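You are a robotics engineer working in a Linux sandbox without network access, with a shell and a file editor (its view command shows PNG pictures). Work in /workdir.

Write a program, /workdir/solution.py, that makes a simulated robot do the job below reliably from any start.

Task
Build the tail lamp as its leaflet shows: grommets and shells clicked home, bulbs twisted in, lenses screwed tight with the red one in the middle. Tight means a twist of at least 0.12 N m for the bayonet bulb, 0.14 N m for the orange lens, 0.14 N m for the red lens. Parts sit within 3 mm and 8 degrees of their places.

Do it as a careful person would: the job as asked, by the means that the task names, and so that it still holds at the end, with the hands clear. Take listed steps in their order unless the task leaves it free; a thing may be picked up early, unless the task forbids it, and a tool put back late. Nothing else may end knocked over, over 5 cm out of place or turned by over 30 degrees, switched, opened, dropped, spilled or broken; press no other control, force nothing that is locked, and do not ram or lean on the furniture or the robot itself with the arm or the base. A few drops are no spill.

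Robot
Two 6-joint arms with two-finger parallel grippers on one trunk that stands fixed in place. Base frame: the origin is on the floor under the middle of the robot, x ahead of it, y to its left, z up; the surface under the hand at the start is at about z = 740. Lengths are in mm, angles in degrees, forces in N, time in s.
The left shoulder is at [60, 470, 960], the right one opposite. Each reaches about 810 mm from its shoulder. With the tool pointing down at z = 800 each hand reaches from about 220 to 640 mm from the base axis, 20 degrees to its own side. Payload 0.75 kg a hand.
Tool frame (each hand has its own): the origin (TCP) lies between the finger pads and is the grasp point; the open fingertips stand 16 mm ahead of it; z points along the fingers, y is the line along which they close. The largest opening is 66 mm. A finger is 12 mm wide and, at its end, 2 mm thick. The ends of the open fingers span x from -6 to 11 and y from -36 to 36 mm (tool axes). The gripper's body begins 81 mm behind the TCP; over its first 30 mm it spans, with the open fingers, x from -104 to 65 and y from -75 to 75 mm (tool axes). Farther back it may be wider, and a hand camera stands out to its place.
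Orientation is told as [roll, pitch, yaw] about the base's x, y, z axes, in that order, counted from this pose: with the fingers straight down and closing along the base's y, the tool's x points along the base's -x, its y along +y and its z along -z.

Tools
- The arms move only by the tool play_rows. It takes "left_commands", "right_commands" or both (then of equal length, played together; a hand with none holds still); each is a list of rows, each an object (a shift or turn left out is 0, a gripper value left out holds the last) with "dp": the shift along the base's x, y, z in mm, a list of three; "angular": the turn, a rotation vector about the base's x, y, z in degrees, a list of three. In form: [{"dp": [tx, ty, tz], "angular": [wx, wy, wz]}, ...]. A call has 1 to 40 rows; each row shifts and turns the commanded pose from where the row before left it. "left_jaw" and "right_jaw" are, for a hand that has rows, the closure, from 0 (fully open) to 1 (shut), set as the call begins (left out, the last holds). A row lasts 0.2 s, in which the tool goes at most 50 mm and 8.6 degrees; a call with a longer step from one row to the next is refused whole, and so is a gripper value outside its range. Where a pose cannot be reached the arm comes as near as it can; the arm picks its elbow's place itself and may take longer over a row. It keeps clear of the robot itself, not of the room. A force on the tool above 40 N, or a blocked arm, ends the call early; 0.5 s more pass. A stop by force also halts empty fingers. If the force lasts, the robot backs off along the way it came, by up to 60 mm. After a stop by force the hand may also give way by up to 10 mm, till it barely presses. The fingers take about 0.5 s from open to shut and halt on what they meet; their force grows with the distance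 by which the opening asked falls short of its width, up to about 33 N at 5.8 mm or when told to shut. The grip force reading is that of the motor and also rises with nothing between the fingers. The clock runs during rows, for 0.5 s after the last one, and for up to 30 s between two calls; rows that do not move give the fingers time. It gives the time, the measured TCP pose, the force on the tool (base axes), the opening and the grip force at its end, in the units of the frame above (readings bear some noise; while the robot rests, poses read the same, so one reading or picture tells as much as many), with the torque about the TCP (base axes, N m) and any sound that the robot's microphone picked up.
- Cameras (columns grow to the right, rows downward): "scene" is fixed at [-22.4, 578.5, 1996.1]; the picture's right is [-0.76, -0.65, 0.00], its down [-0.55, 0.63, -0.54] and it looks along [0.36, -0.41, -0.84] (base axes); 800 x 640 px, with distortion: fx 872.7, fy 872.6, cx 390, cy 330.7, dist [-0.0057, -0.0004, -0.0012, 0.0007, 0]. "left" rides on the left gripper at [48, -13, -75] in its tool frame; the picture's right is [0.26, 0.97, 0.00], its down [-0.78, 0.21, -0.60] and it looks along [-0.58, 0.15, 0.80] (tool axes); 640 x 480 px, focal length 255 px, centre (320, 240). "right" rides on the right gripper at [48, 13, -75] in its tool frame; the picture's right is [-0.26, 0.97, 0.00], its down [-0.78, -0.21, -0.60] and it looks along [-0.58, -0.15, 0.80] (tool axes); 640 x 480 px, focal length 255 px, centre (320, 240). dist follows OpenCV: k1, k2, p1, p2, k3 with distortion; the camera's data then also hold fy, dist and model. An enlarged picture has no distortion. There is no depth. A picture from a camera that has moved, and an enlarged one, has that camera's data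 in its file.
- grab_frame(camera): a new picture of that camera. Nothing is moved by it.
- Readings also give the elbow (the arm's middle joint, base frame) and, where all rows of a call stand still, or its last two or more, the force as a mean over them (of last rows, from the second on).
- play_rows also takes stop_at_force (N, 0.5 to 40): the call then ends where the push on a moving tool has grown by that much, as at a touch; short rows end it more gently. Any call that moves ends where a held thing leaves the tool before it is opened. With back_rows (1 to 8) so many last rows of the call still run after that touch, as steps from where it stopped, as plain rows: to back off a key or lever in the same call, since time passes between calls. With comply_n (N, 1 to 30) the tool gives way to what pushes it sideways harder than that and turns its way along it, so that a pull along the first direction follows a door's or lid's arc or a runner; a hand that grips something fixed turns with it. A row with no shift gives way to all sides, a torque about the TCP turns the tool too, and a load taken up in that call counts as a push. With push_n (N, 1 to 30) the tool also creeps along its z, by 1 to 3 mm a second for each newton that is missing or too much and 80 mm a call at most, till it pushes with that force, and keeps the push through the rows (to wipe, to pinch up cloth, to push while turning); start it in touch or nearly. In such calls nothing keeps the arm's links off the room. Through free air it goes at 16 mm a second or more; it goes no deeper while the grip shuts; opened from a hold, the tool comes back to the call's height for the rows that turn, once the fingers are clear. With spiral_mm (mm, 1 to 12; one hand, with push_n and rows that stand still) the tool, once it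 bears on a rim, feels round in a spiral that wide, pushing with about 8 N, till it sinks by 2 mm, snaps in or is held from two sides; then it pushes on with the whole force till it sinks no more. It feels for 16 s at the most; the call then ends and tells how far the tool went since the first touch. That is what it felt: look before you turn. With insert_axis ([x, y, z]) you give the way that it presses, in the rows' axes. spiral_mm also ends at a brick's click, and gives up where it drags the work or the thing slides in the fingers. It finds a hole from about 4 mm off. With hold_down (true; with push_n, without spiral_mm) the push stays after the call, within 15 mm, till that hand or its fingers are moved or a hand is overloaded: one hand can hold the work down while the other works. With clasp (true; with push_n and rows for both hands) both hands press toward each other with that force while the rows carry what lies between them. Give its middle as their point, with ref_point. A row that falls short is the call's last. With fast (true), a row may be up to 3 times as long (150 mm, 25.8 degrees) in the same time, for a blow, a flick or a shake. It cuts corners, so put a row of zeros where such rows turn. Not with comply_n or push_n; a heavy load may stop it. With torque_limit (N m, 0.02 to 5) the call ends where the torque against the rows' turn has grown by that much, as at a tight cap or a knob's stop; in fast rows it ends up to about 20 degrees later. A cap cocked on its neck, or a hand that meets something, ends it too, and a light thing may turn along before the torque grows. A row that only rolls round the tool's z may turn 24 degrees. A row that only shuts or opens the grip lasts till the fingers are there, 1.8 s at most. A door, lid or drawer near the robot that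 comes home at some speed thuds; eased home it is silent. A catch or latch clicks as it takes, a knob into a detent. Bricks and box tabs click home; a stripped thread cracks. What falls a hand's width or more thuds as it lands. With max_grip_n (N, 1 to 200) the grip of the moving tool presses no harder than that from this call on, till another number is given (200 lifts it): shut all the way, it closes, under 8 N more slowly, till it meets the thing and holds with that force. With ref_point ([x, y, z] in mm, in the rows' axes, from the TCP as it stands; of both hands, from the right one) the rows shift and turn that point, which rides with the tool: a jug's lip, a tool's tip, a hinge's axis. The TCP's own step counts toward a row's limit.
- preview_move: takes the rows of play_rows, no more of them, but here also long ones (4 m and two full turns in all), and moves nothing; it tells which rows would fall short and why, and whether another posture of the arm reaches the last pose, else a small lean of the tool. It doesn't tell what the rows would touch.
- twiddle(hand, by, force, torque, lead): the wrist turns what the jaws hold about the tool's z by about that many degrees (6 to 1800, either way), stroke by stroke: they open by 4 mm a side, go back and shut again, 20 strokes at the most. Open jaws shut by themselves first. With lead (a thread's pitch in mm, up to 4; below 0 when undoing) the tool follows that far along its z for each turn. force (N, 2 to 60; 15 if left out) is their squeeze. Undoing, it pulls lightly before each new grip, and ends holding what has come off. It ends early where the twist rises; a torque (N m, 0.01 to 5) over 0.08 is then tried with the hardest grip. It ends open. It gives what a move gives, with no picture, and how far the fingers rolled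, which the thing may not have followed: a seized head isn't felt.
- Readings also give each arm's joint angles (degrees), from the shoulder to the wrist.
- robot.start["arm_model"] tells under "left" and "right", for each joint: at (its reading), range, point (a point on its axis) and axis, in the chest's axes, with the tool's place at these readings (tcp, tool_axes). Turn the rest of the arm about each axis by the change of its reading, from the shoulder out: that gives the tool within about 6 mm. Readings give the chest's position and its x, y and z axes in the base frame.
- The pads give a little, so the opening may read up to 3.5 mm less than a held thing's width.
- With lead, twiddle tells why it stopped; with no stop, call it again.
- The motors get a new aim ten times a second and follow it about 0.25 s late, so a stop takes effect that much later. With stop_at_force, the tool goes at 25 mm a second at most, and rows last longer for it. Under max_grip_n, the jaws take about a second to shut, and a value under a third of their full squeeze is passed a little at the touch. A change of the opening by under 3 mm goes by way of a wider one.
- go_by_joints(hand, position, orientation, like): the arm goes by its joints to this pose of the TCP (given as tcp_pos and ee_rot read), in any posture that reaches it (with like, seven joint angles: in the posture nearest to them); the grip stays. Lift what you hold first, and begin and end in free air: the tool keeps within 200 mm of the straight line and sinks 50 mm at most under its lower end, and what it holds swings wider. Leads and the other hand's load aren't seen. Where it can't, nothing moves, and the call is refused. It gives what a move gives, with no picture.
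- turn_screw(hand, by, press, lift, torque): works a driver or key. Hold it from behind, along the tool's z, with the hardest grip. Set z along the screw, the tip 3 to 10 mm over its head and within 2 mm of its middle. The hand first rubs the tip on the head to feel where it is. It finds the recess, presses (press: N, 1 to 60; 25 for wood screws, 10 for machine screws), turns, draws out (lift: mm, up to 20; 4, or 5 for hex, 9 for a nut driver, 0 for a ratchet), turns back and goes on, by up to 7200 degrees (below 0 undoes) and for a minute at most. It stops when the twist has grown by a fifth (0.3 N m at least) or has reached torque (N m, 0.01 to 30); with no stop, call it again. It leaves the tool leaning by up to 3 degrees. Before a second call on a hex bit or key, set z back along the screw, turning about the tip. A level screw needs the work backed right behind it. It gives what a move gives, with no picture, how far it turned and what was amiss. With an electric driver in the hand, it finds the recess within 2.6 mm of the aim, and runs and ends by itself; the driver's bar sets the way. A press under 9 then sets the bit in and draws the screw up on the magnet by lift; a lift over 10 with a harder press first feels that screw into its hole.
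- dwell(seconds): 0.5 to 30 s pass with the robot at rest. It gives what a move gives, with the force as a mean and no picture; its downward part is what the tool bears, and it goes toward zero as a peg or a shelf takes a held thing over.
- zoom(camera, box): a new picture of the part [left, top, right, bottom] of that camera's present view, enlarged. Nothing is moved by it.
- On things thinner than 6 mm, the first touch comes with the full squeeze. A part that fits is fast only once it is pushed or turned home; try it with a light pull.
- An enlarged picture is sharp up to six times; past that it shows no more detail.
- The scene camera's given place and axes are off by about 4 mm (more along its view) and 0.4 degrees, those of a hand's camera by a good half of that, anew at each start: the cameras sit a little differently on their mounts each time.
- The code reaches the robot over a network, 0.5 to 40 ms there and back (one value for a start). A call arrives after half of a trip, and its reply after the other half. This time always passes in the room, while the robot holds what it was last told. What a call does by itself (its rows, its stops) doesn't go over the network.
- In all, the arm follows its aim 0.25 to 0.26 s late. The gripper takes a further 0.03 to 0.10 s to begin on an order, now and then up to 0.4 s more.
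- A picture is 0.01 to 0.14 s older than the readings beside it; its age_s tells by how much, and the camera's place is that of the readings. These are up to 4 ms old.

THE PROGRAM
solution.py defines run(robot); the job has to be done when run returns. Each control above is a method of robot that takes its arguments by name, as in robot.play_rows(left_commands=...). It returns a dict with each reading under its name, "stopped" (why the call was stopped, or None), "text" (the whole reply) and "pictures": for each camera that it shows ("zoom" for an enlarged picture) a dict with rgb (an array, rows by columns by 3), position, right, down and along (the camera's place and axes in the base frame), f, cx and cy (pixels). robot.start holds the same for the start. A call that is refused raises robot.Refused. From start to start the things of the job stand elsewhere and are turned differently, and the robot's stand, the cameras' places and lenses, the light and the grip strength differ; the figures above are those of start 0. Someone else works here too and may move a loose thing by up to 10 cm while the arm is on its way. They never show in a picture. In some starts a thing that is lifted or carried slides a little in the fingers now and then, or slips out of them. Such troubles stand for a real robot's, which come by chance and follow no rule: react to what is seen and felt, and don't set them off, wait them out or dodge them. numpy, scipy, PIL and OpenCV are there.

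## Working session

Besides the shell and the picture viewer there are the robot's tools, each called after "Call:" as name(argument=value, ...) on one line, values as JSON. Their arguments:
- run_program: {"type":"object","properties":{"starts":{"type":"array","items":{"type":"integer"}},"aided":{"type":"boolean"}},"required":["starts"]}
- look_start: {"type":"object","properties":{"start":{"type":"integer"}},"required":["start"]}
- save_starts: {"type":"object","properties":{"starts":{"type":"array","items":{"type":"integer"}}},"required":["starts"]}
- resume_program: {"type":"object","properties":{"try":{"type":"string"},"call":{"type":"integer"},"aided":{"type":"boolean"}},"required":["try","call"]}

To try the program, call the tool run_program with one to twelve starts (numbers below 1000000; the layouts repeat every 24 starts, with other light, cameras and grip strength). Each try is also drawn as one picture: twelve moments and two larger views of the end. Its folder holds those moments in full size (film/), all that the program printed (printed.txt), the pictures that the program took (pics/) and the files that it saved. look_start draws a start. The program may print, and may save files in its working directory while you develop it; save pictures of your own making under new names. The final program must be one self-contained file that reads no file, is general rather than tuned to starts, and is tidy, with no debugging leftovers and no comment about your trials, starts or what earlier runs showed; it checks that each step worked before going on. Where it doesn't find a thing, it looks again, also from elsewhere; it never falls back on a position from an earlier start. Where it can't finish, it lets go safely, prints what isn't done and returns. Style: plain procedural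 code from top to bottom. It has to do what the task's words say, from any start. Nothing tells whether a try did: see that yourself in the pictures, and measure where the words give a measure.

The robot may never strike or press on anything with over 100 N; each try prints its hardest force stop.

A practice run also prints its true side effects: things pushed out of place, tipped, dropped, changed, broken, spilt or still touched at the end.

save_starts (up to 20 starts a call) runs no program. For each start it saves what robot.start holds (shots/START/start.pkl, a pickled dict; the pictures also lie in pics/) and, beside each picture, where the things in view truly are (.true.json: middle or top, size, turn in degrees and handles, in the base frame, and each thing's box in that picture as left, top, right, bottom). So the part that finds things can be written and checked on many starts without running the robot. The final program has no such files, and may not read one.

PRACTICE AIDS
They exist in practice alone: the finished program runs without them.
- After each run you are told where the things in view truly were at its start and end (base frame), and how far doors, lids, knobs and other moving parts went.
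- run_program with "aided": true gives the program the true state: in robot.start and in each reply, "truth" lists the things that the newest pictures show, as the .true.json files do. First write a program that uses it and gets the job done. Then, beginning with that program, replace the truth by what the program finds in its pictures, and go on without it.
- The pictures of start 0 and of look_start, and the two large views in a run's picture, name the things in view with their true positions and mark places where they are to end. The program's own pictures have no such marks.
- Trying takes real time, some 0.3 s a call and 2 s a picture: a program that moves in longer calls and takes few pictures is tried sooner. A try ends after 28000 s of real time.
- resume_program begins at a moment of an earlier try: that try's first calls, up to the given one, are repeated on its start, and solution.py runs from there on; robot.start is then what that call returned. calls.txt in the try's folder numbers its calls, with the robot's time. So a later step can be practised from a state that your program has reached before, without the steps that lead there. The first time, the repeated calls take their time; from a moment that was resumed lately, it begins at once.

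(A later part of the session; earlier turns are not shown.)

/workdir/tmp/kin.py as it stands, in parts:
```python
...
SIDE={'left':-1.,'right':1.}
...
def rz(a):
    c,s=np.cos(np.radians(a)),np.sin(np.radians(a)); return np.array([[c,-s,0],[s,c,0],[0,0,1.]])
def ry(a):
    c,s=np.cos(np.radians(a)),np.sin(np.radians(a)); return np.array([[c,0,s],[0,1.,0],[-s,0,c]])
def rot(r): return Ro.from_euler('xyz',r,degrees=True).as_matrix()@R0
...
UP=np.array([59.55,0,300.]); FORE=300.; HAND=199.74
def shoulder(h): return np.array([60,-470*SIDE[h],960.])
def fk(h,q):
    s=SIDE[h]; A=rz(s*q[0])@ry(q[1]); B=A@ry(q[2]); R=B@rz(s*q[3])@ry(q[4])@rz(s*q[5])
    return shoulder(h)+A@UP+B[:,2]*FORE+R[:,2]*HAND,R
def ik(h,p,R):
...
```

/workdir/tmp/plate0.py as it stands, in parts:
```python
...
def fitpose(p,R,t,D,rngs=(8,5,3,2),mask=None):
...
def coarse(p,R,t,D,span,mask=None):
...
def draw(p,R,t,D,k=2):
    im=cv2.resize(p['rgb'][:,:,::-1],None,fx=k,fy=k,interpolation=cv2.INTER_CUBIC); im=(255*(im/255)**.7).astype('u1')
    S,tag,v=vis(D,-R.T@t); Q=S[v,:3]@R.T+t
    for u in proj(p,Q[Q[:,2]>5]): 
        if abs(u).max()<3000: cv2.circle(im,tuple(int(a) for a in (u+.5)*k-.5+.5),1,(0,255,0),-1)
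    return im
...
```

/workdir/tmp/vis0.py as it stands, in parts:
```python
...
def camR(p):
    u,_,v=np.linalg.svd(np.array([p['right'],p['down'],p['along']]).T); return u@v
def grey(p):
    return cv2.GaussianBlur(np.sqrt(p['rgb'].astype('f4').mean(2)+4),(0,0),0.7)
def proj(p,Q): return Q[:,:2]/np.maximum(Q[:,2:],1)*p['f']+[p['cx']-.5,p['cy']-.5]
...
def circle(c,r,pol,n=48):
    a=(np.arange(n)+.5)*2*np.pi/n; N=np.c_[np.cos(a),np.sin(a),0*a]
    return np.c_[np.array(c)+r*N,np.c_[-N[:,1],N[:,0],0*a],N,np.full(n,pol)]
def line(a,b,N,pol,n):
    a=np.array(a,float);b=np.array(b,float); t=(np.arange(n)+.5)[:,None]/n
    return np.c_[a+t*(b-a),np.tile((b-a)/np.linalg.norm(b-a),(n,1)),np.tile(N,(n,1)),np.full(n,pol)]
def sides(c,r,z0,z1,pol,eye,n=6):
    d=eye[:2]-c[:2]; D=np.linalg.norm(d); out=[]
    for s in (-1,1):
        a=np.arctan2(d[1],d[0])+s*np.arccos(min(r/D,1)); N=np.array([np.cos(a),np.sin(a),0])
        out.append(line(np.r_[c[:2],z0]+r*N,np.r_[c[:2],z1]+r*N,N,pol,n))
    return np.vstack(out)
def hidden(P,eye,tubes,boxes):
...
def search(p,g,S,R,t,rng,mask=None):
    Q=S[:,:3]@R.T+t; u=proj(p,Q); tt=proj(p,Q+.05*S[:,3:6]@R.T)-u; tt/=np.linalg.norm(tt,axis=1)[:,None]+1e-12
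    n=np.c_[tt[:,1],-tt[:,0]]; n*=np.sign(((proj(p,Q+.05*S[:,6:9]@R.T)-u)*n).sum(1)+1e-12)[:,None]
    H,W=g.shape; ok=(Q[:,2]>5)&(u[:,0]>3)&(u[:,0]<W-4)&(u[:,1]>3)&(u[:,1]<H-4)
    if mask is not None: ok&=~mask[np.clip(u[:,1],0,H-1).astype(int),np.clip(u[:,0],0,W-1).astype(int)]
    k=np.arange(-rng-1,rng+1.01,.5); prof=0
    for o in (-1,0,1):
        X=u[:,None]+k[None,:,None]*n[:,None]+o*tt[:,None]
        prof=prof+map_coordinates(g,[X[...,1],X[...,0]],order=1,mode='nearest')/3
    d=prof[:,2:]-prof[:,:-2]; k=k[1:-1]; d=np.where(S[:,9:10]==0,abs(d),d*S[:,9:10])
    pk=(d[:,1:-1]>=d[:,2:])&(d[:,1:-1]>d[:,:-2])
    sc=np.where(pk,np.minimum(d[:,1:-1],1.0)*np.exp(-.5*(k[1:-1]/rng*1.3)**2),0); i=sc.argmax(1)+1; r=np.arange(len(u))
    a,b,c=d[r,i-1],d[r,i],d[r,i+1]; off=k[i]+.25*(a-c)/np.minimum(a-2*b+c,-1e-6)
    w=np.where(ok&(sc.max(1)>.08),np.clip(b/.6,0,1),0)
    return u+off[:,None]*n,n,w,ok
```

```bash
cd /workdir; cat tmp/plate0.py; cat tmp/plate1.py; cat solution.py | tail -90
```

```text
import sys; sys.path.insert(0,'tmp')
from vis0 import *
import pickle
from scipy.optimize import least_squares
np.set_printoptions(precision=2,suppress=True,linewidth=170)
D0=dict(hx=34.5,hy=154,th=3,hole=135.5,hr=6.8,ro=24.5,ri=22.2,rz=8,dr=12.7,dz=4.5,br=6.1,pr=2,cx0=31.3,cx1=46,cy=41,cw=7,cz=5.5,sx=40.5,sr=3.7,sz=6,fsx=45,fsy=111,fsz=-19.5,fr=3.7,pz=24)
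def model(D,eye):
    S=[];tubes=[];boxes=[([-D['hx'],-D['hy'],-D['th']],[D['hx'],D['hy'],0])]; tag=[]
    def add(n,s): S.append(s); tag.extend([n]*len(s))
    for s in (-1,1):
        z=-D['th'] if s*eye[0]>D['hx'] else 0
        add('long',line([s*D['hx'],-D['hy'],z],[s*D['hx'],D['hy'],z],[s,0,0],1,80))
        z=-D['th'] if s*eye[1]>D['hy'] else 0
        add('short',line([-D['hx'],s*D['hy'],z],[D['hx'],s*D['hy'],z],[0,s,0],1,20))
        add('hole',circle([0,s*D['hole'],0],D['hr'],0,24))
        for s2 in (-1,1):
            y=s2*D['cy']; z=D['cz']
            if s*eye[0]>D['cx0']: add('clin',line([s*D['cx0'],y-D['cw']+1,z],[s*D['cx0'],y+D['cw']-1,z],[-s,0,0],-1,8))
            if s*eye[0]<D['cx1']: add('clout',line([s*D['cx1'],y-D['cw']+1,z],[s*D['cx1'],y+D['cw']-1,z],[s,0,0],0,8))
            for s3 in (-1,1):
                if s3*(eye[1]-y)<D['cw']: add('clside',line([s*(D['cx0']+1),y+s3*D['cw'],z],[s*(D['cx1']-1),y+s3*D['cw'],z],[0,s3,0],-1,8))
            boxes.append(([min(s*D['cx0'],s*D['cx1']),y-D['cw']+.3,-20],[max(s*D['cx0'],s*D['cx1']),y+D['cw']-.3,z-.3]))
            add('screw',circle([s*D['sx'],y,D['sz']],D['sr'],0,12))
            add('fscrew',circle([s*D['fsx'],s2*D['fsy'],D['fsz']],D['fr'],0,12))
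    for y in (-82,0,82):
        c=np.array([0,y,0.])
        s=circle([0,y,D['rz']],D['ri'],1); add('ringin',s[((eye-s[:,:3])*s[:,6:9]).sum(1)<0] if 0 else s)
        s=circle([0,y,D['rz']],D['ro'],0); add('ringout',s)
        s=circle([0,y,D['dz']],D['dr'],-1); f=((eye-c)[:2]/np.linalg.norm(eye-c)*s[:,6:8]).sum(1)
        s[f>0.1,9]=9; add('disc',s)
        add('pin',sides(c,D['pr'],14,D['pz']-2,0,eye))
        tubes+=[(0,y,D['ri'],D['ro'],0,D['rz']),(0,y,-1,D['dr'],0,D['dz']),(0,y,-1,D['br'],0,12),(0,y,-1,D['pr']-.2,0,26)]
    return np.vstack(S),np.array(tag),tubes,boxes
def vis(D,eye):
    S,tag,tubes,boxes=model(D,eye); return S,tag,~hidden(S[:,:3],eye,tubes,boxes)&(S[:,9]!=9)
def fitpose(p,R,t,D,rngs=(8,5,3,2),mask=None):
    g=grey(p)
    for rng in rngs:
        S,tag,v=vis(D,-R.T@t); S=S[v]
        e,n,w,ok=search(p,g,S,R,t,rng,mask)
        def res(x):
            return np.r_[w*((proj(p,S[:,:3]@(R@Ro.from_rotvec(x[:3]).as_matrix()).T+t+x[3:])-e)*n).sum(1),x[:3]*(300 if p['f']>900 else 10),x[3:]/30]
        s=least_squares(res,np.zeros(6),loss='cauchy',f_scale=rng/5,x_scale=[.01]*3+[1]*3)
        R=R@Ro.from_rotvec(s.x[:3]).as_matrix(); t=t+s.x[3:]
    r=s.fun[:-6]; 
    return R,t,((w>.2)&(abs(r)<.7*w)).sum()/max(ok.sum(),1)
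def coarse(p,R,t,D,span,mask=None):
    g=cv2.GaussianBlur(grey(p),(0,0),1.8); gx=cv2.Sobel(g,-1,1,0)/8; gy=cv2.Sobel(g,-1,0,1)/8
    m=np.hypot(gx,gy); gx=gx/(m+.25); gy=gy/(m+.25)
    if mask is not None: gx[mask]=0; gy[mask]=0
    S,tag,v=vis(D,-R.T@t); S=S[v&(S[:,9]!=0)]; best=(-1e9,)
    e,n,w,ok=search(p,g,S,R,t,2); S=S[ok];n=n[ok]*S[:,9:10]
    for rz in (-4,-2,0,2,4) if p['f']<900 else (0,):
      for sc in (-.04,0,.04) if p['f']<900 else (0,):
        A=Ro.from_euler('z',rz,degrees=True).as_matrix(); Q=(S[:,:3]@R.T+t+t*sc)@A.T
        for dx in np.arange(-span,span+1,2.5):
            B=np.array([Ro.from_rotvec([-dy/p['f'],dx/p['f'],0]).as_matrix() for dy in np.arange(-span,span+1,2.5)])
            q=Q@B.transpose(0,2,1); u=(q[...,:2]/np.maximum(q[...,2:],1)*p['f']+[p['cx'],p['cy']]).astype(int)
            x=np.clip(u[...,0],0,g.shape[1]-1); y=np.clip(u[...,1],0,g.shape[0]-1)
            s=((gx[y,x]*n[:,0]+gy[y,x]*n[:,1])*((x==u[...,0])&(y==u[...,1]))).sum(1); i=s.argmax()
            if s[i]>best[0]: best=(s[i],B[i]@A@R,B[i]@A@(t+t*sc))
    return best[1:]
def draw(p,R,t,D,k=2):
    im=cv2.resize(p['rgb'][:,:,::-1],None,fx=k,fy=k,interpolation=cv2.INTER_CUBIC); im=(255*(im/255)**.7).astype('u1')
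    S,tag,v=vis(D,-R.T@t); Q=S[v,:3]@R.T+t
    for u in proj(p,Q[Q[:,2]>5]): 
        if abs(u).max()<3000: cv2.circle(im,tuple(int(a) for a in (u+.5)*k-.5+.5),1,(0,255,0),-1)
    return im
if __name__=='__main__':
    O={9:[490.5,25,766],21:[503,0,766],4:[513,0,766],15:[497,20,766]}; out=[]
    for s in (9,4,15,21):
        L=pickle.load(open(f'runs/007_start{s}/log.pkl','rb'))
        for i,l in enumerate(L):
            p=l['pic']
            if l['tag'] not in ('sp','sp1','sp2','hand') or (s==21 and l['tag']!='hand'): continue
            C=camR(p); R=C.T; t=C.T@(O[s]-p['position']); mask=None
            if l['tag']=='hand':
                mask=cv2.dilate(cv2.morphologyEx((cv2.blur(p['rgb'].mean(2),(3,3))<33).astype('u1'),cv2.MORPH_OPEN,np.ones((5,5))),np.ones((9,9)))>0; mask[:150]=False
            R,t=coarse(p,R,t,D0,40,mask)
            R,t,q=fitpose(p,R,t,D0,mask=mask)
            eye=-R.T@t+O[s]; e=Ro.from_matrix(R.T@C.T).as_rotvec(degrees=True)
            print(s,i,l['tag'],l['h'],round(q,2),eye-p['position'],e)
            out.append(dict(l,s=s,i=i,R=R,t=t,q=q,mask=mask))
            cv2.imwrite(f'tmp/o_{s}_{i}.png',draw(p,R,t,D0))
    pickle.dump(out,open('tmp/fits.pkl','wb'))
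import sys; sys.path.insert(0,'tmp')
import plate0
from plate0 import *
from kin import *
MC={'left':np.array([47.7,-12.7,-75.1]),'right':np.array([47.7,12.7,-75.1])}
MR={'left':rz(165.15)@ry(36.65)@rz(-90),'right':rz(-165.15)@ry(36.65)@rz(-90)}
HULLS=[[[8.4,-.2,15.7],[-1.1,-.2,15.7],[8.4,2.2,15.7],[-1.1,2.2,15.7],[-28,7,-58],[-28,30,-58],[21,28,-44],[21,5,-44]],
       [[21,5,-42],[21,28,-42],[28,5,-50],[28,27,-50],[20,7,-72],[20,30,-72],[-20,7,-72],[-20,30,-72]]]
def fmask(p,h,gap):
    m=np.zeros(p['rgb'].shape[:2],'u1')
    for sd in (-1,1):
        for H in HULLS:
            P=(np.array(H)+[0,gap/2,0])*[1,sd,1]; u=proj(p,(P-MC[h])@MR[h]); cv2.fillConvexPoly(m,cv2.convexHull(u.astype('i4')),1)
    return cv2.dilate(m,np.ones((17,17)))>0
D=dict(D0); D.update(dz=3.5,dr=13,ro=24.7,ri=22.6)
O={9:[490.5,25,766],21:[503,0,766],4:[501,28,766],15:[497,20,766]}; out=[]
for s in (9,4,15,21):
    L=pickle.load(open(f'runs/007_start{s}/log.pkl','rb')); last={}
    for i,l in enumerate(L):
        p=l['pic']
        if l['tag'] not in ('sp','sp1','sp2','hand') or (s in (4,21) and l['tag']!='hand'): continue
        C=camR(p); R=C.T; t=C.T@(O[s]-p['position']); mask=fmask(p,l['h'],66) if l['h'] else None
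        best=None
        for R_,t_ in [coarse(p,R,t,D,40,mask)]+([(C.T@last[l['h']][0],C.T@last[l['h']][0]@(O[s]-p['position']-last[l['h']][1]))] if l['h'] in last else []):
            f=fitpose(p,R_,t_,D,rngs=(8,8,5,3,2),mask=mask)
            if best is None or f[2]>best[2]: best=f
        R,t,q=best
        if q>.62 and l['h']: last[l['h']]=(C@R,-R.T@t+O[s]-p['position'])
        out.append(dict(l,s=s,i=i,R=R,t=t,q=q,mask=mask,O=O[s]))
print(np.array([o['q'] for o in out]))
keys=[k for k in D if k not in ('pz',)]
for o in out: o['g']=grey(o['pic'])
use=[o for o in out if o['q']>.5]
for rng in (4,3,3,2,2,2,2):
    n0=len(keys); N=n0+6*len(use); H=np.zeros((N,N)); b=np.zeros(N); st={}
    for k,o in enumerate(use):
        p=o['pic']; R,t=o['R'],o['t']; eye=-R.T@t; S,tag,v=vis(D,eye); e,n,w,ok=search(p,o['g'],S[v],R,t,rng,o['mask'])
        def f(x):
            DD=dict(D); 
            for kk,xx in zip(keys,x): DD[kk]+=xx
            SS=model(DD,eye)[0] if x[:n0].any() else S
            if len(SS)!=len(S): SS=S
            return ((proj(p,SS[v,:3]@(R@Ro.from_rotvec(x[n0:n0+3]).as_matrix()).T+t+x[n0+3:])-e)*n).sum(1)
        r=f(np.zeros(n0+6)); J=np.array([(f(1e-5*d)-r)/1e-5 for d in np.eye(n0+6)]).T
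        W=w/(1+(r/(rng/5))**2); idx=np.r_[np.arange(n0),n0+6*k+np.arange(6)]
        H[np.ix_(idx,idx)]+=J.T@(J*W[:,None]); b[idx]+=J.T@(W*r)
        for tg in set(tag): m=(tag[v]==tg)&ok; st.setdefault(tg,[]).append(np.c_[r[m],w[m]])
    pw=np.r_[np.full(n0,.3),np.tile([10,10,10,1e-3,1e-3,1e-3],len(use))]; pw[keys.index('hole')]=1e4
    d=-np.linalg.solve(H+np.diag(pw),b)
    for kk,xx in zip(keys,d): D[kk]+=xx
    for k,o in enumerate(use): x=d[n0+6*k:n0+6*k+6]; o['R']=o['R']@Ro.from_rotvec(x[:3]).as_matrix(); o['t']=o['t']+x[3:]
print({k:round(float(v),2) for k,v in D.items()})
for tg,a in st.items():
    a=np.vstack(a); m=a[:,1]>0; print(tg,len(a),'found',m.mean().round(2),'w',a[m,1].mean().round(2),'med',np.median(a[m,0]).round(2),'mad',np.median(abs(a[m,0])).round(2))
for o in out:
    o['R'],o['t'],o['q']=fitpose(o['pic'],o['R'],o['t'],D,rngs=(4,3,2,2),mask=o['mask']); del o['g']
pickle.dump((D,out),open('tmp/fits.pkl','wb'))
for o in out:
    if o['s']==9 and o['h']: print(o['i'],o['h'],round(o['q'],2),-o['R'].T@o['t']+o['O']-o['pic']['position'],Ro.from_matrix(o['R'].T@camR(o['pic']).T).as_rotvec(degrees=True))
import numpy as np
from scipy.spatial.transform import Rotation as Ro
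SIDE={'left':-1.,'right':1.}
R0=np.diag([-1.,1,-1])
def rz(a):
    c,s=np.cos(np.radians(a)),np.sin(np.radians(a)); return np.array([[c,-s,0],[s,c,0],[0,0,1.]])
def ry(a):
    c,s=np.cos(np.radians(a)),np.sin(np.radians(a)); return np.array([[c,0,s],[0,1.,0],[-s,0,c]])
def rot(r): return Ro.from_euler('xyz',r,degrees=True).as_matrix()@R0
def tool(az,tilt): return rz(az)@ry(-tilt)@R0
UP=np.array([59.55,0,300.]); FORE=300.; HAND=199.74
def shoulder(h): return np.array([60,-470*SIDE[h],960.])
def fk(h,q):
    s=SIDE[h]; A=rz(s*q[0])@ry(q[1]); B=A@ry(q[2]); R=B@rz(s*q[3])@ry(q[4])@rz(s*q[5])
    return shoulder(h)+A@UP+B[:,2]*FORE+R[:,2]*HAND,R
def ik(h,p,R):
    s=SIDE[h]; w=np.array(p)-R[:,2]*HAND-shoulder(h)
    az=np.degrees(np.arctan2(w[1],w[0])); r=np.hypot(w[0],w[1]); D=np.linalg.norm(w); L=np.linalg.norm(UP)
    o=np.degrees(np.arctan2(UP[0],UP[2]))
    bend=np.degrees(np.arccos(np.clip((D*D-L*L-FORE**2)/(2*L*FORE),-1,1)))
    q2=np.degrees(np.arctan2(r,w[2]))-np.degrees(np.arctan2(FORE*np.sin(np.radians(bend)),L+FORE*np.cos(np.radians(bend))))-o
    q3=bend+o
    M=(rz(az)@ry(q2+q3)).T@R
    q5=np.degrees(np.arccos(np.clip(M[2,2],-1,1)))
    q4=np.degrees(np.arctan2(M[1,2],M[0,2])); q6=np.degrees(np.arctan2(M[2,1],-M[2,0]))
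    return np.array([s*az,q2,q3,s*q4,q5,s*q6])
import cv2, time, pickle
np.set_printoptions(precision=2,suppress=True,linewidth=200)
def run(robot):
    cmd={h:[np.array(robot.start[h+'_tcp_pos']),R0.copy()] for h in ('left','right')}
    log=[]; jl=[]
    O=[490.5,25] if robot.start['left_tcp_pos'][0]>330 else [497,20]
    def meas(h,r): return ik(h,r[h+'_tcp_pos'],rot(r[h+'_ee_rot']))
    def rows(h,qs):
        out=[]
        for q in qs:
            p,R=fk(h,q); out.append(dict(dp=(p-cmd[h][0]).tolist(),angular=Ro.from_matrix(R@cmd[h][1].T).as_rotvec(degrees=True).tolist())); cmd[h]=[p,R]
        r=robot.play_rows(**{h+'_commands':out})
        if r['stopped']: print(r['stopped'])
        return r
    def go(h,p,R):
        q0=ik(h,*cmd[h]); q1=ik(h,p,R); d=q1-q0
        n=int(max(np.linalg.norm(p-cmd[h][0])/30,abs(d).sum()/7))+1
        return rows(h,[q0+d*(i+1)/n for i in range(n)])
    def keep(tag,r,p,h=None):
        log.append(dict(tag=tag,h=h,r={k:v for k,v in r.items() if k!='pictures'} if r else None,pic=p))
    def az(h,p):
        d=np.array(p)-shoulder(h); return np.degrees(np.arctan2(d[1],d[0]))
    go('right',[280,-350,950],tool(0,0))
    for h,sy in (('left',1),('right',-1)):
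        for p,t,da in (([-60,60,900],0,0),([-20,110,850],0,0),([-10,100,830],0,70),([-10,100,830],0,-60),([-10,130,820],0,10),([-5,20,830],20,0),([-5,10,815],30,0),([-10,-60,825],43,0),([-10,15,850],30,25),([-60,200,860],0,-40),([-120,-20,880],0,45)):
            p=np.array([O[0]+p[0],O[1]+p[1]*sy,p[2]]); R=tool(az(h,p)+da*sy,t)
            go(h,p,R); q1=ik(h,p,R); es=[]
            for sg in (1,-1):
                a=sg*np.array([.8,-1.8,1.5,1,1,1])
                if sg==1: rows(h,[q1-a*1.0,q1-a*1.0]); r=rows(h,[q1-a+a*k*2/8 for k in range(1,9)])
                else: r=rows(h,[q1-a+a*k*2/8 for k in range(1,9)])
                e=meas(h,r)-ik(h,*cmd[h]); es.append(e)
                keep('hand',r,robot.grab_frame(camera=h)['pictures'][h],h)
                if sg==-1: keep('zoom',r,robot.zoom(camera=h,box=[180,20,460,230])['pictures']['zoom'],h)
            print(h,q1.round(0),'mid',(es[0]+es[1])/2,'half',abs(es[0]-es[1])/2); jl.append((h,q1,es))
        go(h,np.array([280,350*sy,950]),tool(0,0))
    pickle.dump(log,open('log.pkl','wb')); pickle.dump(jl,open('jl.pkl','wb'))
```

View /workdir/start0/pics/000_scene.png

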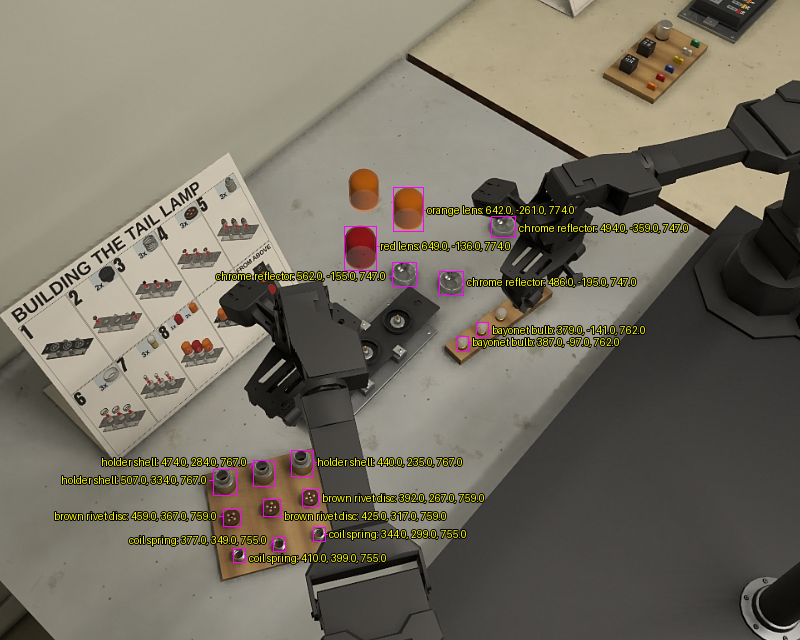

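```bash
cd /workdir; rm -f tmp/o_*.png; cat > tmp/plate2.py <<'EOF'
import sys; sys.path.insert(0,'tmp')
from vis0 import *
from kin import *
import pickle, plate0
from scipy.optimize import least_squares
np.set_printoptions(precision=2,suppress=True,linewidth=170)
MC={'left':np.array([47.7,-12.7,-75.1]),'right':np.array([47.7,12.7,-75.1])}
MR={'left':rz(165.15)@ry(36.65)@rz(-90),'right':rz(-165.15)@ry(36.65)@rz(-90)}
HULLS=[[[8.4,-.2,15.7],[-1.1,-.2,15.7],[8.4,2.2,15.7],[-1.1,2.2,15.7],[-28,7,-58],[-28,30,-58],[21,28,-44],[21,5,-44]],
       [[21,5,-42],[21,28,-42],[28,5,-50],[28,27,-50],[20,7,-72],[20,30,-72],[-20,7,-72],[-20,30,-72]]]
def fmask(p,h,gap):
    m=np.zeros(p['rgb'].shape[:2],'u1')
    for sd in (-1,1):
        for H in HULLS:
            P=(np.array(H)+[0,gap/2,0])*[1,sd,1]; u=proj(p,(P-MC[h])@MR[h]); cv2.fillConvexPoly(m,cv2.convexHull(u.astype('i4')),1)
    return cv2.dilate(m,np.ones((17,17)))>0
D=dict(hx=34.6,hy=154.3,th=3,hxn=34.6,hole=135.5,hr=6.5,ri=22,rz=7.7,rin=22,dr=12.5,dz=4,drn=12.8,pr=2,cx0=30,cx1=46.8,cy=41,cw=7,cz=3,fsx=45,fsy=111.5,fsz=-19.5,fr=3.4,sy=82)
def model(D,eye):
    S=[];tubes=[];boxes=[([-D['hx'],-D['hy'],-D['th']],[D['hx'],D['hy'],0])]; tag=[]
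    def add(n,s): S.append(s); tag.extend([n]*len(s))
    for s in (-1,1):
        if s*eye[0]>34.6: add('longn',line([s*D['hx'],-D['hy'],-D['th']],[s*D['hx'],D['hy'],-D['th']],[s,0,0],1,80))
        else: add('long',line([s*D['hx'],-D['hy'],0],[s*D['hx'],D['hy'],0],[s,0,0],1,80))
        z=-D['th'] if s*eye[1]>154.3 else 0
        add('short',line([-D['hx'],s*D['hy'],z],[D['hx'],s*D['hy'],z],[0,s,0],1,20))
        add('hole',circle([0,s*D['hole'],0],D['hr'],0,24))
        for s2 in (-1,1):
            y=s2*D['cy']; z=D['cz']
            if s*eye[0]<30 or 1: 
                if s*eye[0]>30: add('clin',line([s*D['cx0'],y-D['cw']+1,z],[s*D['cx0'],y+D['cw']-1,z],[-s,0,0],-1,8))
                else: add('clinn',line([s*D['cx0'],y-D['cw']+1,z],[s*D['cx0'],y+D['cw']-1,z],[-s,0,0],0,8))
            if s*eye[0]<46.8: add('clout',line([s*D['cx1'],y-D['cw']+1,z],[s*D['cx1'],y+D['cw']-1,z],[s,0,0],0,8))
            for s3 in (-1,1):
                if s3*(eye[1]-s2*41)<7: add('clside',line([s*(D['cx0']+1),y+s3*D['cw'],z],[s*(D['cx1']-1),y+s3*D['cw'],z],[0,s3,0],-1,8))
            boxes.append(([min(s*D['cx0'],s*D['cx1']),y-D['cw']+.3,-20],[max(s*D['cx0'],s*D['cx1']),y+D['cw']-.3,z-.3]))
            add('fscrew',circle([s*D['fsx'],s2*D['fsy'],D['fsz']],D['fr'],0,12))
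    for k in (-1,0,1):
        y=k*D['sy']; c=np.array([0,y,0.]); c0=np.array([0,k*82,0.]); e=(eye-c0)[:2]/np.linalg.norm(eye-c0)
        s=circle([0,y,D['rz']],D['ri'],1); f=s[:,6:8]@e; add('ringfar',s[f<0])
        s=circle([0,y,D['rz']],D['rin'],1); add('ringnear',s[f>=0])
        s=circle([0,y,D['dz']],D['dr'],-1); add('disc',s[f<.1])
        add('pin',sides(c,D['pr'],14,22,0,eye))
        tubes+=[(0,y,max(D['ri'],D['rin']),24.6,0,D['rz']),(0,y,-1,D['dr'],0,D['dz']),(0,y,-1,6.2,0,12),(0,y,-1,D['pr']-.2,0,26)]
    return np.vstack(S),np.array(tag),tubes,boxes
def vis(D,eye):
    S,tag,tubes,boxes=model(D,eye); return S,tag,~hidden(S[:,:3],eye,tubes,boxes)
plate0.vis=vis; from plate0 import fitpose,coarse,draw
if __name__=='__main__':
  O={9:[490.5,25,766],15:[497,20,766]}; out=[]
  for s in (9,15):
    L=pickle.load(open(f'runs/009_start{s}/log.pkl','rb')); last={}
    for i,l in enumerate(L):
        p=l['pic']; mask=fmask(p,l['h'],66)
        if l['tag']=='zoom': out[-1]['views'].append((p,grey(p),mask)); continue
        C=camR(p); R=C.T; t=C.T@(O[s]-p['position']); best=None
        for R_,t_ in [coarse(p,R,t,D,40,mask)]+([(C.T@last[l['h']][0],C.T@last[l['h']][0]@(O[s]-p['position']-last[l['h']][1]))] if l['h'] in last else []):
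            f=fitpose(p,R_,t_,D,rngs=(8,8,5,3,2),mask=mask)
            if best is None or f[2]>best[2]: best=f
        R,t,q=best
        if q>.62: last[l['h']]=(C@R,-R.T@t+O[s]-p['position'])
        out.append(dict(l,s=s,i=i,R=R,t=t,q=q,views=[(p,grey(p),mask)],O=O[s]))
  print(np.array([o['q'] for o in out]))
  keys=list(D); use=[o for o in out if o['q']>.45]; n0=len(keys)
  for rng in (4,3,3,2,2,2,2,2):
    N=n0+6*len(use); H=np.zeros((N,N)); b=np.zeros(N); st={}
    for k,o in enumerate(use):
      R,t=o['R'],o['t']; eye=-R.T@t; S,tag,v=vis(D,eye); dS=[(model(dict(D,**{kk:D[kk]+1e-4}),eye)[0][v,:3]-S[v,:3])/1e-4 for kk in keys]
      for p,g,mask in o['views']:
        z=p['f']>300; e,n,w,ok=search(p,g,S[v],R,t,rng*(1.7 if z else 1),mask)
        def f(x,dP=0): return ((proj(p,(S[v,:3]+dP)@(R@Ro.from_rotvec(x[:3]).as_matrix()).T+t+x[3:])-e)*n).sum(1)
        r=f(np.zeros(6)); J=np.array([(f(np.zeros(6),1e-4*d)-r)/1e-4 for d in dS]+[(f(1e-5*d)-r)/1e-5 for d in np.eye(6)]).T
        W=w/(1+(r/(rng/5*(1.5 if z else 1)))**2); idx=np.r_[np.arange(n0),n0+6*k+np.arange(6)]
        H[np.ix_(idx,idx)]+=J.T@(J*W[:,None]); b[idx]+=J.T@(W*r)
        for tg in set(tag): m=(tag[v]==tg)&ok; st.setdefault((tg,z),[]).append(np.c_[r[m],w[m]])
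      o['H']=H[n0+6*k:n0+6*k+6,n0+6*k:n0+6*k+6].copy()
    pw=np.r_[np.full(n0,.3),np.tile([10,10,10,1e-3,1e-3,1e-3],len(use))]; pw[keys.index('sy')]=1e7
    d=-np.linalg.solve(H+np.diag(pw),b)
    for kk,xx in zip(keys,d): D[kk]+=xx
    for k,o in enumerate(use): x=d[n0+6*k:n0+6*k+6]; o['R']=o['R']@Ro.from_rotvec(x[:3]).as_matrix(); o['t']=o['t']+x[3:]
  print({k:round(float(v),2) for k,v in D.items()})
  for tg,a in sorted(st.items()):
    a=np.vstack(a); m=a[:,1]>0
    if m.any(): print(tg,len(a),'found',m.mean().round(2),'w',a[m,1].mean().round(2),'med',np.median(a[m,0]).round(2),'mad',np.median(abs(a[m,0])).round(2))
  for o in use:
    if len(o['views'])>1: cv2.imwrite(f"tmp/o_{o['s']}_{o['i']}.png",draw(o['views'][1][0],o['R'],o['t'],D))
    del o['views']; o['pic']={k:v for k,v in o['pic'].items() if k!='rgb'}
  pickle.dump((D,use),open('tmp/fits2.pkl','wb'))
  for o in use:
    if o['s']==9: print(o['i'],o['h'],round(o['q'],2),-o['R'].T@o['t']+o['O']-o['pic']['position'],Ro.from_matrix(o['R'].T@camR(o['pic']).T).as_rotvec(degrees=True))
EOF
time python3 tmp/plate2.py
```

```text
[0.69 0.74 0.75 0.74 0.77 0.75 0.71 0.7  0.75 0.74 0.77 0.75 0.66 0.66 0.62 0.59 0.74 0.75 0.61 0.6  0.71 0.77 0.76 0.8  0.88 0.92 0.74 0.77 0.8  0.78 0.81 0.79 0.78
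 0.76 0.65 0.66 0.64 0.55 0.81 0.79 0.65 0.7  0.72 0.79 0.86 0.89 0.84 0.88 0.77 0.8  0.83 0.79 0.8  0.81 0.8  0.76 0.7  0.61 0.69 0.59 0.81 0.77 0.75 0.75 0.82 0.83
 0.86 0.9  0.94 0.92 0.8  0.77 0.89 0.85 0.89 0.88 0.78 0.79 0.75 0.7  0.73 0.59 0.8  0.84 0.81 0.78 0.77 0.79]
{'hx': 34.84, 'hy': 154.93, 'th': 3.3, 'hxn': 34.6, 'hole': 136.07, 'hr': 6.34, 'ri': 22.03, 'rz': 8.36, 'rin': 22.02, 'dr': 12.62, 'dz': 3.73, 'drn': 12.8, 'pr': 2.06, 'cx0': 29.93, 'cx1': 47.07, 'cy': 41.05, 'cw': 7.02, 'cz': 3.04, 'fsx': 44.9, 'fsy': 111.96, 'fsz': -19.08, 'fr': 3.55, 'sy': 82.0}
(np.str_('clin'), False) 807 found 1.0 w 1.0 med -0.08 mad 0.12
(np.str_('clin'), True) 211 found 1.0 w 1.0 med 0.11 mad 0.14
(np.str_('clinn'), False) 1151 found 1.0 w 1.0 med -0.23 mad 0.25
(np.str_('clinn'), True) 236 found 1.0 w 1.0 med 0.21 mad 0.23
(np.str_('clout'), False) 1115 found 0.81 w 0.55 med 0.02 mad 0.34
(np.str_('clout'), True) 175 found 0.79 w 0.61 med -0.11 mad 0.2
(np.str_('clside'), False) 1912 found 0.86 w 0.92 med -0.1 mad 0.2
(np.str_('clside'), True) 372 found 0.78 w 0.93 med 0.11 mad 0.22
(np.str_('disc'), False) 3670 found 0.99 w 1.0 med -0.16 mad 0.33
(np.str_('disc'), True) 805 found 1.0 w 1.0 med 0.28 mad 0.57
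(np.str_('fscrew'), False) 1304 found 0.96 w 0.84 med -0.04 mad 0.5
(np.str_('fscrew'), True) 372 found 1.0 w 0.92 med -0.03 mad 0.64
(np.str_('hole'), False) 2126 found 0.98 w 0.89 med -0.01 mad 0.37
(np.str_('hole'), True) 516 found 0.99 w 0.87 med 0.01 mad 0.58
(np.str_('long'), False) 4811 found 0.95 w 0.96 med 0.02 mad 0.12
(np.str_('long'), True) 908 found 0.97 w 0.96 med -0.0 mad 0.13
(np.str_('longn'), False) 2784 found 0.89 w 0.83 med -0.03 mad 0.24
(np.str_('longn'), True) 683 found 0.9 w 0.84 med -0.04 mad 0.17
(np.str_('pin'), False) 2185 found 0.97 w 0.92 med -0.16 mad 0.47
(np.str_('pin'), True) 382 found 0.99 w 0.86 med 0.31 mad 0.4
(np.str_('ringfar'), False) 4075 found 0.99 w 1.0 med 0.2 mad 0.25
(np.str_('ringfar'), True) 729 found 0.99 w 0.99 med -0.18 mad 0.2
(np.str_('ringnear'), False) 4390 found 0.93 w 0.9 med 0.2 mad 0.24
(np.str_('ringnear'), True) 1068 found 0.98 w 0.91 med -0.13 mad 0.18
(np.str_('short'), False) 1547 found 0.92 w 0.96 med -0.01 mad 0.12
(np.str_('short'), True) 353 found 0.95 w 0.93 med -0.03 mad 0.15
0 left 0.69 [-11.1    0.62   1.76] [-1.61 -0.84  2.83]
1 left 0.74 [-9.06  0.02  2.64] [-1.54 -0.29  2.91]
3 left 0.75 [-9.26 -0.09  2.25] [-1.46 -0.63  3.08]
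4 left 0.74 [-8.89  0.5   2.38] [-1.72 -0.38  3.06]
6 left 0.77 [-5.88 -1.87  4.54] [-1.12 -0.31  3.14]
7 left 0.75 [-5.96 -1.61  4.23] [-1.36 -0.08  3.1 ]
9 left 0.71 [-8.62  1.86  2.22] [-1.53 -0.4   3.  ]
10 left 0.7 [-7.86  1.85  1.91] [-1.63 -0.04  2.94]
12 left 0.75 [-8.25 -0.39  2.48] [-1.53 -0.5   3.12]
13 left 0.74 [-7.86 -0.61  2.33] [-1.43 -0.3   3.16]
15 left 0.77 [-8.77 -0.25  3.14] [-2.05  0.14  2.98]
16 left 0.75 [-8.27 -0.07  3.77] [-2.1   0.53  2.93]
18 left 0.66 [-8.3   0.07  3.13] [-2.33  0.44  2.81]
19 left 0.66 [-8.19  0.2   3.38] [-2.36  0.76  2.83]
21 left 0.62 [-8.16  0.47  3.57] [-2.57  1.06  2.56]
22 left 0.59 [-8.06  0.46  4.  ] [-2.63  1.37  2.56]
24 left 0.74 [-9.31 -0.71  2.96] [-2.67  0.17  2.48]
25 left 0.75 [-8.5  -0.74  3.65] [-2.7   0.62  2.45]
27 left 0.61 [-9.82  1.65 -0.1 ] [-1.52 -0.91  3.02]
28 left 0.6 [-10.59   1.26   0.33] [-1.47 -1.12  3.07]
30 left 0.71 [-11.78  -0.3   -0.09] [-1.68 -1.13  2.7 ]
31 left 0.77 [-11.31  -0.89   0.58] [-1.72 -0.98  2.78]
33 right 0.76 [-7.64  1.46 -4.6 ] [ 2.9  -0.72  0.43]
34 right 0.8 [-6.63  1.9  -3.46] [ 2.78 -0.42  0.44]
36 right 0.88 [-6.19  2.22 -3.89] [ 2.66 -0.92  0.03]
37 right 0.92 [-5.27  1.76 -2.96] [ 2.73 -0.53  0.12]
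39 right 0.74 [-7.43 -1.67 -0.81] [ 2.56 -0.84  0.05]
40 right 0.77 [-7.31 -2.18 -0.96] [ 2.65 -0.88  0.11]
42 right 0.8 [-7.85  4.76 -3.83] [ 2.53 -0.5   0.13]
43 right 0.78 [-7.01  4.66 -3.84] [ 2.52 -0.27  0.18]
45 right 0.81 [-5.44  0.46 -3.22] [ 2.92 -0.85  0.05]
46 right 0.79 [-5.72  0.36 -2.98] [ 2.93 -0.94  0.04]
48 right 0.78 [-4.81  3.08 -0.9 ] [ 2.55 -0.74  0.05]
49 right 0.76 [-4.13  2.64 -0.06] [ 2.47 -0.41  0.12]
51 right 0.65 [-3.95  3.09  0.44] [ 2.4  -0.81 -0.14]
52 right 0.66 [-3.66  2.93  1.16] [ 2.38 -0.66 -0.14]
54 right 0.64 [-3.77  2.8   2.31] [ 2.39 -0.75 -0.08]
55 right 0.55 [-3.51  2.67  2.97] [ 2.24 -0.57 -0.15]
57 right 0.81 [-5.55  1.14 -0.03] [ 2.44 -0.52  0.57]
58 right 0.79 [-4.96  1.33  0.89] [ 2.38 -0.08  0.63]
60 right 0.65 [-8.18  3.64 -3.73] [ 2.41 -1.12 -0.28]
61 right 0.7 [-7.96  3.43 -3.45] [ 2.38 -1.05 -0.26]
63 right 0.72 [-8.57  1.13 -4.08] [ 2.93 -0.93  0.78]
64 right 0.79 [ -8.43  -1.   -18.72] [0.14 0.83 0.74]
real	1m9.036s
user	1m7.282s
sys	0m0.711s
```

```bash
cd /workdir; python3 - <<'EOF'
import re
s=open('tmp/vis0.py').read()
s=s.replace("return cv2.GaussianBlur(np.sqrt(p['rgb'].astype('f4').mean(2)+4),(0,0),0.7)","return cv2.GaussianBlur(p['rgb'].astype('f4').mean(2),(0,0),0.7)")
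s=s.replace("d=prof[:,2:]-prof[:,:-2];","d=(prof[:,2:]-prof[:,:-2])/(2*np.sqrt(prof.mean(1,keepdims=True)+4));")
open('tmp/vis0.py','w').write(s)
s=open('tmp/plate0.py').read()
s=s.replace("g=cv2.GaussianBlur(grey(p),(0,0),1.8); gx=","g=grey(p); g2=cv2.GaussianBlur(np.sqrt(g+4),(0,0),1.8); gx=").replace("cv2.Sobel(g,","cv2.Sobel(g2,")
open('tmp/plate0.py','w').write(s)
EOF
python3 tmp/plate2.py | head -28
cat > tmp/err.py <<'EOF'
import sys; sys.path.insert(0,'tmp')
from vis0 import *
from kin import *
import pickle
from scipy.optimize import least_squares
np.set_printoptions(precision=2,suppress=True,linewidth=190)
MC={'left':np.array([47.7,-12.7,-75.1]),'right':np.array([47.7,12.7,-75.1])}
D,use=pickle.load(open('tmp/fits2.pkl','rb'))
def chain(h,q):
    s=SIDE[h]; A1=rz(s*q[0]); A=A1@ry(q[1]); B=A@ry(q[2]); C=B@rz(s*q[3]); E=C@ry(q[4]); R=E@rz(s*q[5])
    p0=shoulder(h); p1=p0+A@UP; p2=p1+B[:,2]*FORE; p=p2+R[:,2]*HAND
    ax=[np.array([0,0,s]),A1[:,1],A[:,1],s*B[:,2],C[:,1],s*E[:,2]]; pt=[p0,p0,p1,p2,p2,p2]
    return p,R,ax,pt
def torque(h,q):
    p,R,ax,pt=chain(h,q); g=np.array([0,0,-9.81e-3])
    ms=[(1.0,(pt[0]+pt[2])/2,2),(1.0,(pt[2]+pt[3])/2,3),(.9,pt[3]+R@[10,0,80],6)]
    return np.array([sum(m*np.cross(c-pt[j],g)@ax[j] for m,c,k in ms if j<k) for j in range(6)])
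for s in (9,15):
  U=[o for o in use if o['s']==s and not (s==9 and o['i']==64)]
  for o in U:
    h=o['h']; o['q6']=ik(h,o['r'][h+'_tcp_pos'],rot(o['r'][h+'_ee_rot'])); o['tq']=torque(h,o['q6']); o['sg']=(1 if o['i']%3==0 else -1)*np.sign([.8,-1.8,1.5,1,1,1])
    p,R=fk(h,o['q6']); o['mc']=R.T@(o['pic']['position']-p); o['mr']=R.T@camR(o['pic'])
  for name,pr in (('off',[1,0,0]),('off+sag',[1,1,0]),('off+back',[1,0,1]),('all',[1,1,1])):
    sig=np.r_[[30,30,1,.02,.001,.001],np.tile(np.r_[np.full(6,3.),np.full(6,.5*pr[1]+1e-5),np.full(6,.3*pr[2]+1e-5),[1.5]*3,[.2]*3],2)]
    def res(x,full=False):
        out=[]; raw=[]
        for o in U:
            h=o['h']; a=x[6:30] if h=='left' else x[30:]
            p,R=fk(h,o['q6']+a[:6]+a[6:12]*o['tq']-a[12:18]*o['sg'])
            c=p+R@(o['mc']+a[18:21]); C=R@Ro.from_rotvec(a[21:24],degrees=True).as_matrix()@o['mr']
            P=Ro.from_rotvec(x[[4,5,3]]).as_matrix(); Rr=C.T@P; t=C.T@(np.array(o['O'])+x[:3]-c)
            d=np.r_[Ro.from_matrix(o['R'].T@Rr).as_rotvec(),t-o['t']]
            # residual as the TCP's place in the plate frame, and turn
            tc=o['mr'].T@(-o['mc']+[0,0,15]); e=Rr.T@(tc-t)-o['R'].T@(tc-o['t']); raw.append(np.r_[e,np.degrees(d[:3])])
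            out.append(raw[-1]/[.2,.2,.2,.1,.1,.1])
        return np.array(raw) if full else np.r_[np.concatenate(out),x/sig]
    f=least_squares(res,np.zeros(54),loss='soft_l1',x_scale=sig); r=res(f.x,True)
    print(s,name,'mad',1.48*np.median(abs(r),0),'plate',f.x[:4]); print(f.x[6:].reshape(2,24))
  if s==9: print(r)
EOF
python3 tmp/err.py
```

```text
[0.7  0.78 0.76 0.74 0.73 0.72 0.75 0.72 0.75 0.73 0.76 0.72 0.69 0.63 0.62 0.61 0.75 0.74 0.68 0.65 0.71 0.77 0.78 0.81 0.89 0.92 0.71 0.74 0.82 0.83 0.82 0.79 0.78
 0.75 0.67 0.67 0.66 0.55 0.81 0.8  0.69 0.74 0.75 0.79 0.88 0.9  0.82 0.88 0.77 0.8  0.82 0.79 0.76 0.83 0.75 0.73 0.71 0.61 0.68 0.57 0.79 0.76 0.78 0.78 0.82 0.84
 0.87 0.91 0.94 0.92 0.75 0.8  0.9  0.86 0.88 0.88 0.76 0.75 0.71 0.67 0.71 0.59 0.78 0.8  0.82 0.81 0.78 0.78]
{'hx': 34.86, 'hy': 154.94, 'th': 3.31, 'hxn': 34.6, 'hole': 136.09, 'hr': 6.37, 'ri': 22.07, 'rz': 8.34, 'rin': 22.05, 'dr': 12.52, 'dz': 3.72, 'drn': 12.8, 'pr': 2.03, 'cx0': 29.99, 'cx1': 47.05, 'cy': 41.04, 'cw': 6.98, 'cz': 3.03, 'fsx': 44.89, 'fsy': 111.96, 'fsz': -19.1, 'fr': 3.54, 'sy': 82.0}
(np.str_('clin'), False) 807 found 1.0 w 1.0 med -0.05 mad 0.1
(np.str_('clin'), True) 211 found 1.0 w 1.0 med 0.09 mad 0.11
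(np.str_('clinn'), False) 1152 found 1.0 w 1.0 med -0.21 mad 0.24
(np.str_('clinn'), True) 236 found 1.0 w 1.0 med 0.19 mad 0.23
(np.str_('clout'), False) 1114 found 0.81 w 0.55 med 0.03 mad 0.33
(np.str_('clout'), True) 176 found 0.78 w 0.61 med -0.12 mad 0.2
(np.str_('clside'), False) 1911 found 0.85 w 0.92 med -0.07 mad 0.15
(np.str_('clside'), True) 371 found 0.78 w 0.93 med 0.06 mad 0.19
(np.str_('disc'), False) 3656 found 0.99 w 1.0 med -0.09 mad 0.29
(np.str_('disc'), True) 805 found 1.0 w 1.0 med 0.38 mad 0.81
(np.str_('fscrew'), False) 1304 found 0.96 w 0.85 med -0.03 mad 0.51
(np.str_('fscrew'), True) 372 found 1.0 w 0.91 med -0.07 mad 0.64
(np.str_('hole'), False) 2123 found 0.98 w 0.88 med -0.01 mad 0.35
(np.str_('hole'), True) 516 found 0.99 w 0.87 med 0.02 mad 0.58
(np.str_('long'), False) 4819 found 0.95 w 0.96 med 0.02 mad 0.11
(np.str_('long'), True) 908 found 0.97 w 0.97 med 0.02 mad 0.12
(np.str_('longn'), False) 2784 found 0.89 w 0.83 med -0.02 mad 0.23
(np.str_('longn'), True) 683 found 0.9 w 0.83 med -0.03 mad 0.17
(np.str_('pin'), False) 2184 found 0.97 w 0.92 med -0.05 mad 0.38
(np.str_('pin'), True) 382 found 0.99 w 0.87 med 0.16 mad 0.32
(np.str_('ringfar'), False) 4076 found 0.97 w 1.0 med 0.14 mad 0.19
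(np.str_('ringfar'), True) 729 found 0.99 w 0.99 med -0.13 mad 0.16
(np.str_('ringnear'), False) 4388 found 0.93 w 0.9 med 0.18 mad 0.21
(np.str_('ringnear'), True) 1068 found 0.98 w 0.91 med -0.11 mad 0.16
9 off mad [0.19 0.17 0.2  0.06 0.25 0.05] plate [11.34  2.48  1.53  0.01]
[[-0.65 -0.56  0.26  0.85 -0.82  2.44 -0.   -0.    0.   -0.    0.    0.   -0.   -0.    0.    0.    0.    0.    1.56  0.85 -1.06  0.05 -0.08 -0.02]
 [-0.24 -0.21  0.01  1.37 -2.01 -1.02  0.    0.    0.   -0.    0.    0.   -0.   -0.    0.    0.    0.    0.   -2.74 -2.27  2.54 -0.35 -0.16  0.01]]
9 off+sag mad [0.19 0.2  0.17 0.05 0.23 0.06] plate [11.04  1.84  2.39  0.01]
[[-0.59 -0.71  0.32  0.87 -0.83  2.46  0.    0.   -0.    0.02  0.17  0.02  0.   -0.    0.    0.    0.    0.    1.54  0.87 -0.68  0.06 -0.07 -0.02]
 [-0.23 -1.09 -0.01  1.31 -2.04 -0.97  0.    0.05  0.09  0.06  0.1   0.01 -0.    0.    0.    0.    0.    0.   -2.8  -2.25  3.03 -0.33 -0.11  0.01]]
9 off+back mad [0.19 0.15 0.2  0.06 0.23 0.06] plate [11.12  2.57  1.31  0.01]
[[-0.64 -0.59  0.34  0.86 -0.86  2.46  0.   -0.    0.   -0.    0.    0.   -0.01 -0.03 -0.04  0.04  0.06 -0.    1.56  0.84 -0.96  0.05 -0.08 -0.02]
 [-0.21 -0.21  0.05  1.36 -2.04 -1.01  0.    0.    0.   -0.    0.    0.   -0.02 -0.02 -0.04  0.06  0.06 -0.01 -2.74 -2.29  2.57 -0.36 -0.16  0.01]]
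9 all mad [0.17 0.17 0.21 0.07 0.18 0.06] plate [10.82  1.78  2.03  0.01]
[[-0.58 -0.66  0.34  0.88 -0.87  2.48  0.   -0.01  0.01  0.03  0.2   0.01 -0.01 -0.03 -0.04  0.04  0.06 -0.    1.56  0.87 -0.49  0.07 -0.08 -0.02]
 [-0.22 -1.09 -0.07  1.29 -2.09 -0.95 -0.    0.05  0.13  0.01  0.1  -0.   -0.02 -0.01 -0.02  0.06  0.04 -0.01 -2.81 -2.28  3.16 -0.33 -0.12  0.01]]
[[ 0.53 -0.04  0.02 -0.03 -0.31 -0.05]
 [-0.36  0.13 -0.24  0.08 -0.02  0.  ]
 [ 0.06 -0.   -0.02  0.05 -0.02  0.07]
 [ 0.12 -0.36  0.04 -0.12  0.05  0.02]
 [-0.43 -0.   -0.49  0.22  0.34  0.11]
 [-0.08 -0.01  0.06  0.1   0.37  0.06]
 [ 0.08 -0.08 -0.18 -0.07  0.13 -0.  ]
 [-0.02  0.01  0.17 -0.07  0.23 -0.09]
 [-0.17 -0.12  0.09 -0.16  0.21 -0.01]
 [-0.31 -0.23  0.53  0.02  0.29  0.  ]
 [-0.    0.18 -0.08  0.03 -0.02  0.05]
 [-0.01 -0.05 -0.43  0.06  0.18  0.02]
 [-0.14  0.11 -0.06 -0.01 -0.   -0.03]
 [ 0.14 -0.01 -0.1  -0.    0.14 -0.01]
 [ 0.07 -0.11  0.14 -0.04  0.08  0.04]
 [ 0.26 -0.07 -0.19 -0.04  0.19  0.07]
 [ 0.07  0.12 -0.05  0.03 -0.04  0.01]
 [-0.11  0.31 -0.29  0.02  0.2  -0.06]
 [-0.47 -0.1   0.33 -0.13 -0.07 -0.11]
 [-0.07 -0.04  0.03  0.03 -0.34 -0.07]
 [ 1.21 -0.26  1.83 -0.07 -0.6  -0.11]
 [ 1.01  0.1   1.35 -0.05 -0.64 -0.08]
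 [ 0.78  0.64  0.43  0.04 -0.2   0.1 ]
 [ 0.81  0.29  0.08 -0.05 -0.14  0.05]
 [-0.16 -0.32  0.19 -0.06 -0.14 -0.02]
 [-0.11 -0.15 -0.07 -0.03  0.07  0.02]
 [-0.07  0.05 -0.26 -0.06  0.25 -0.04]
 [-0.04  0.15  0.09 -0.01  0.07 -0.04]
 [ 0.08  0.02 -0.37  0.05  0.05  0.03]
 [-0.05 -0.17  0.08  0.05  0.07  0.03]
 [-0.28  0.05 -0.03  0.13  0.07  0.09]
 [-0.12  0.08  0.14  0.25 -0.07  0.12]
 [ 0.06 -0.09 -0.16  0.   -0.03 -0.04]
 [ 0.04  0.16 -0.36 -0.03  0.14  0.01]
 [-0.16 -0.11  0.19  0.03  0.07  0.  ]
 [-0.1  -0.23 -0.09  0.03  0.09  0.01]
 [ 0.23  0.17 -0.11  0.13  0.08  0.08]
 [ 0.27  0.11 -0.13  0.02  0.12  0.03]
 [-0.15  0.17  0.13  0.03 -0.1  -0.09]
 [ 0.02 -0.26  0.03  0.01  0.14  0.01]
 [-0.03  0.33 -0.21 -0.12 -0.03 -0.08]
 [-0.09  0.2   0.07 -0.16 -0.09 -0.05]
 [ 0.89 -0.75  0.68 -0.02 -0.54  0.11]]
15 off mad [0.26 0.13 0.2  0.05 0.19 0.05] plate [-13.48   8.63  -5.09   0.01]
[[ 0.1   0.45  0.16 -1.05  3.05  0.28 -0.    0.    0.    0.    0.    0.   -0.    0.   -0.   -0.    0.    0.    0.69 -0.16  0.03  0.11 -0.13 -0.  ]
 [ 0.8   0.43  0.1  -0.66  1.34  3.63  0.    0.   -0.    0.   -0.    0.   -0.    0.    0.    0.    0.   -0.   -1.91 -0.66 -0.09  0.02 -0.23  0.01]]
15 off+sag mad [0.19 0.18 0.19 0.08 0.19 0.06] plate [-13.47   9.08  -3.36   0.01]
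[[ 0.07 -0.18  0.59 -1.06  3.16  0.28 -0.    0.04 -0.09  0.15  0.06  0.01 -0.    0.   -0.   -0.    0.    0.    0.64 -0.14 -0.19  0.12 -0.08 -0.  ]
 [ 0.81 -0.14  1.83 -0.62  1.62  3.6   0.    0.06 -0.52  0.47  0.22  0.01 -0.    0.    0.   -0.    0.   -0.   -1.82 -0.69 -0.81  0.02 -0.22  0.01]]
15 off+back mad [0.22 0.15 0.18 0.07 0.16 0.04] plate [-13.62   8.6   -5.4    0.01]
[[ 0.11  0.46  0.18 -1.05  3.03  0.29 -0.    0.    0.    0.    0.    0.   -0.01 -0.01 -0.02  0.03  0.03 -0.02  0.7  -0.15  0.1   0.12 -0.13 -0.  ]
 [ 0.8   0.44  0.13 -0.65  1.32  3.65  0.    0.   -0.    0.   -0.    0.   -0.01 -0.01 -0.04  0.02  0.07 -0.01 -1.88 -0.69  0.02  0.01 -0.24  0.01]]
15 all mad [0.2  0.17 0.16 0.08 0.17 0.06] plate [-13.69   9.08  -3.46   0.01]
[[ 0.09 -0.21  0.58 -1.06  3.13  0.29 -0.    0.04 -0.08  0.16  0.07  0.01 -0.01 -0.   -0.02  0.03  0.03 -0.02  0.65 -0.13 -0.11  0.12 -0.07 -0.  ]
 [ 0.83 -0.17  1.88 -0.61  1.61  3.62 -0.    0.06 -0.53  0.5   0.2   0.01 -0.01 -0.01 -0.04  0.02  0.07 -0.02 -1.8  -0.72 -0.72  0.01 -0.23  0.01]]
```

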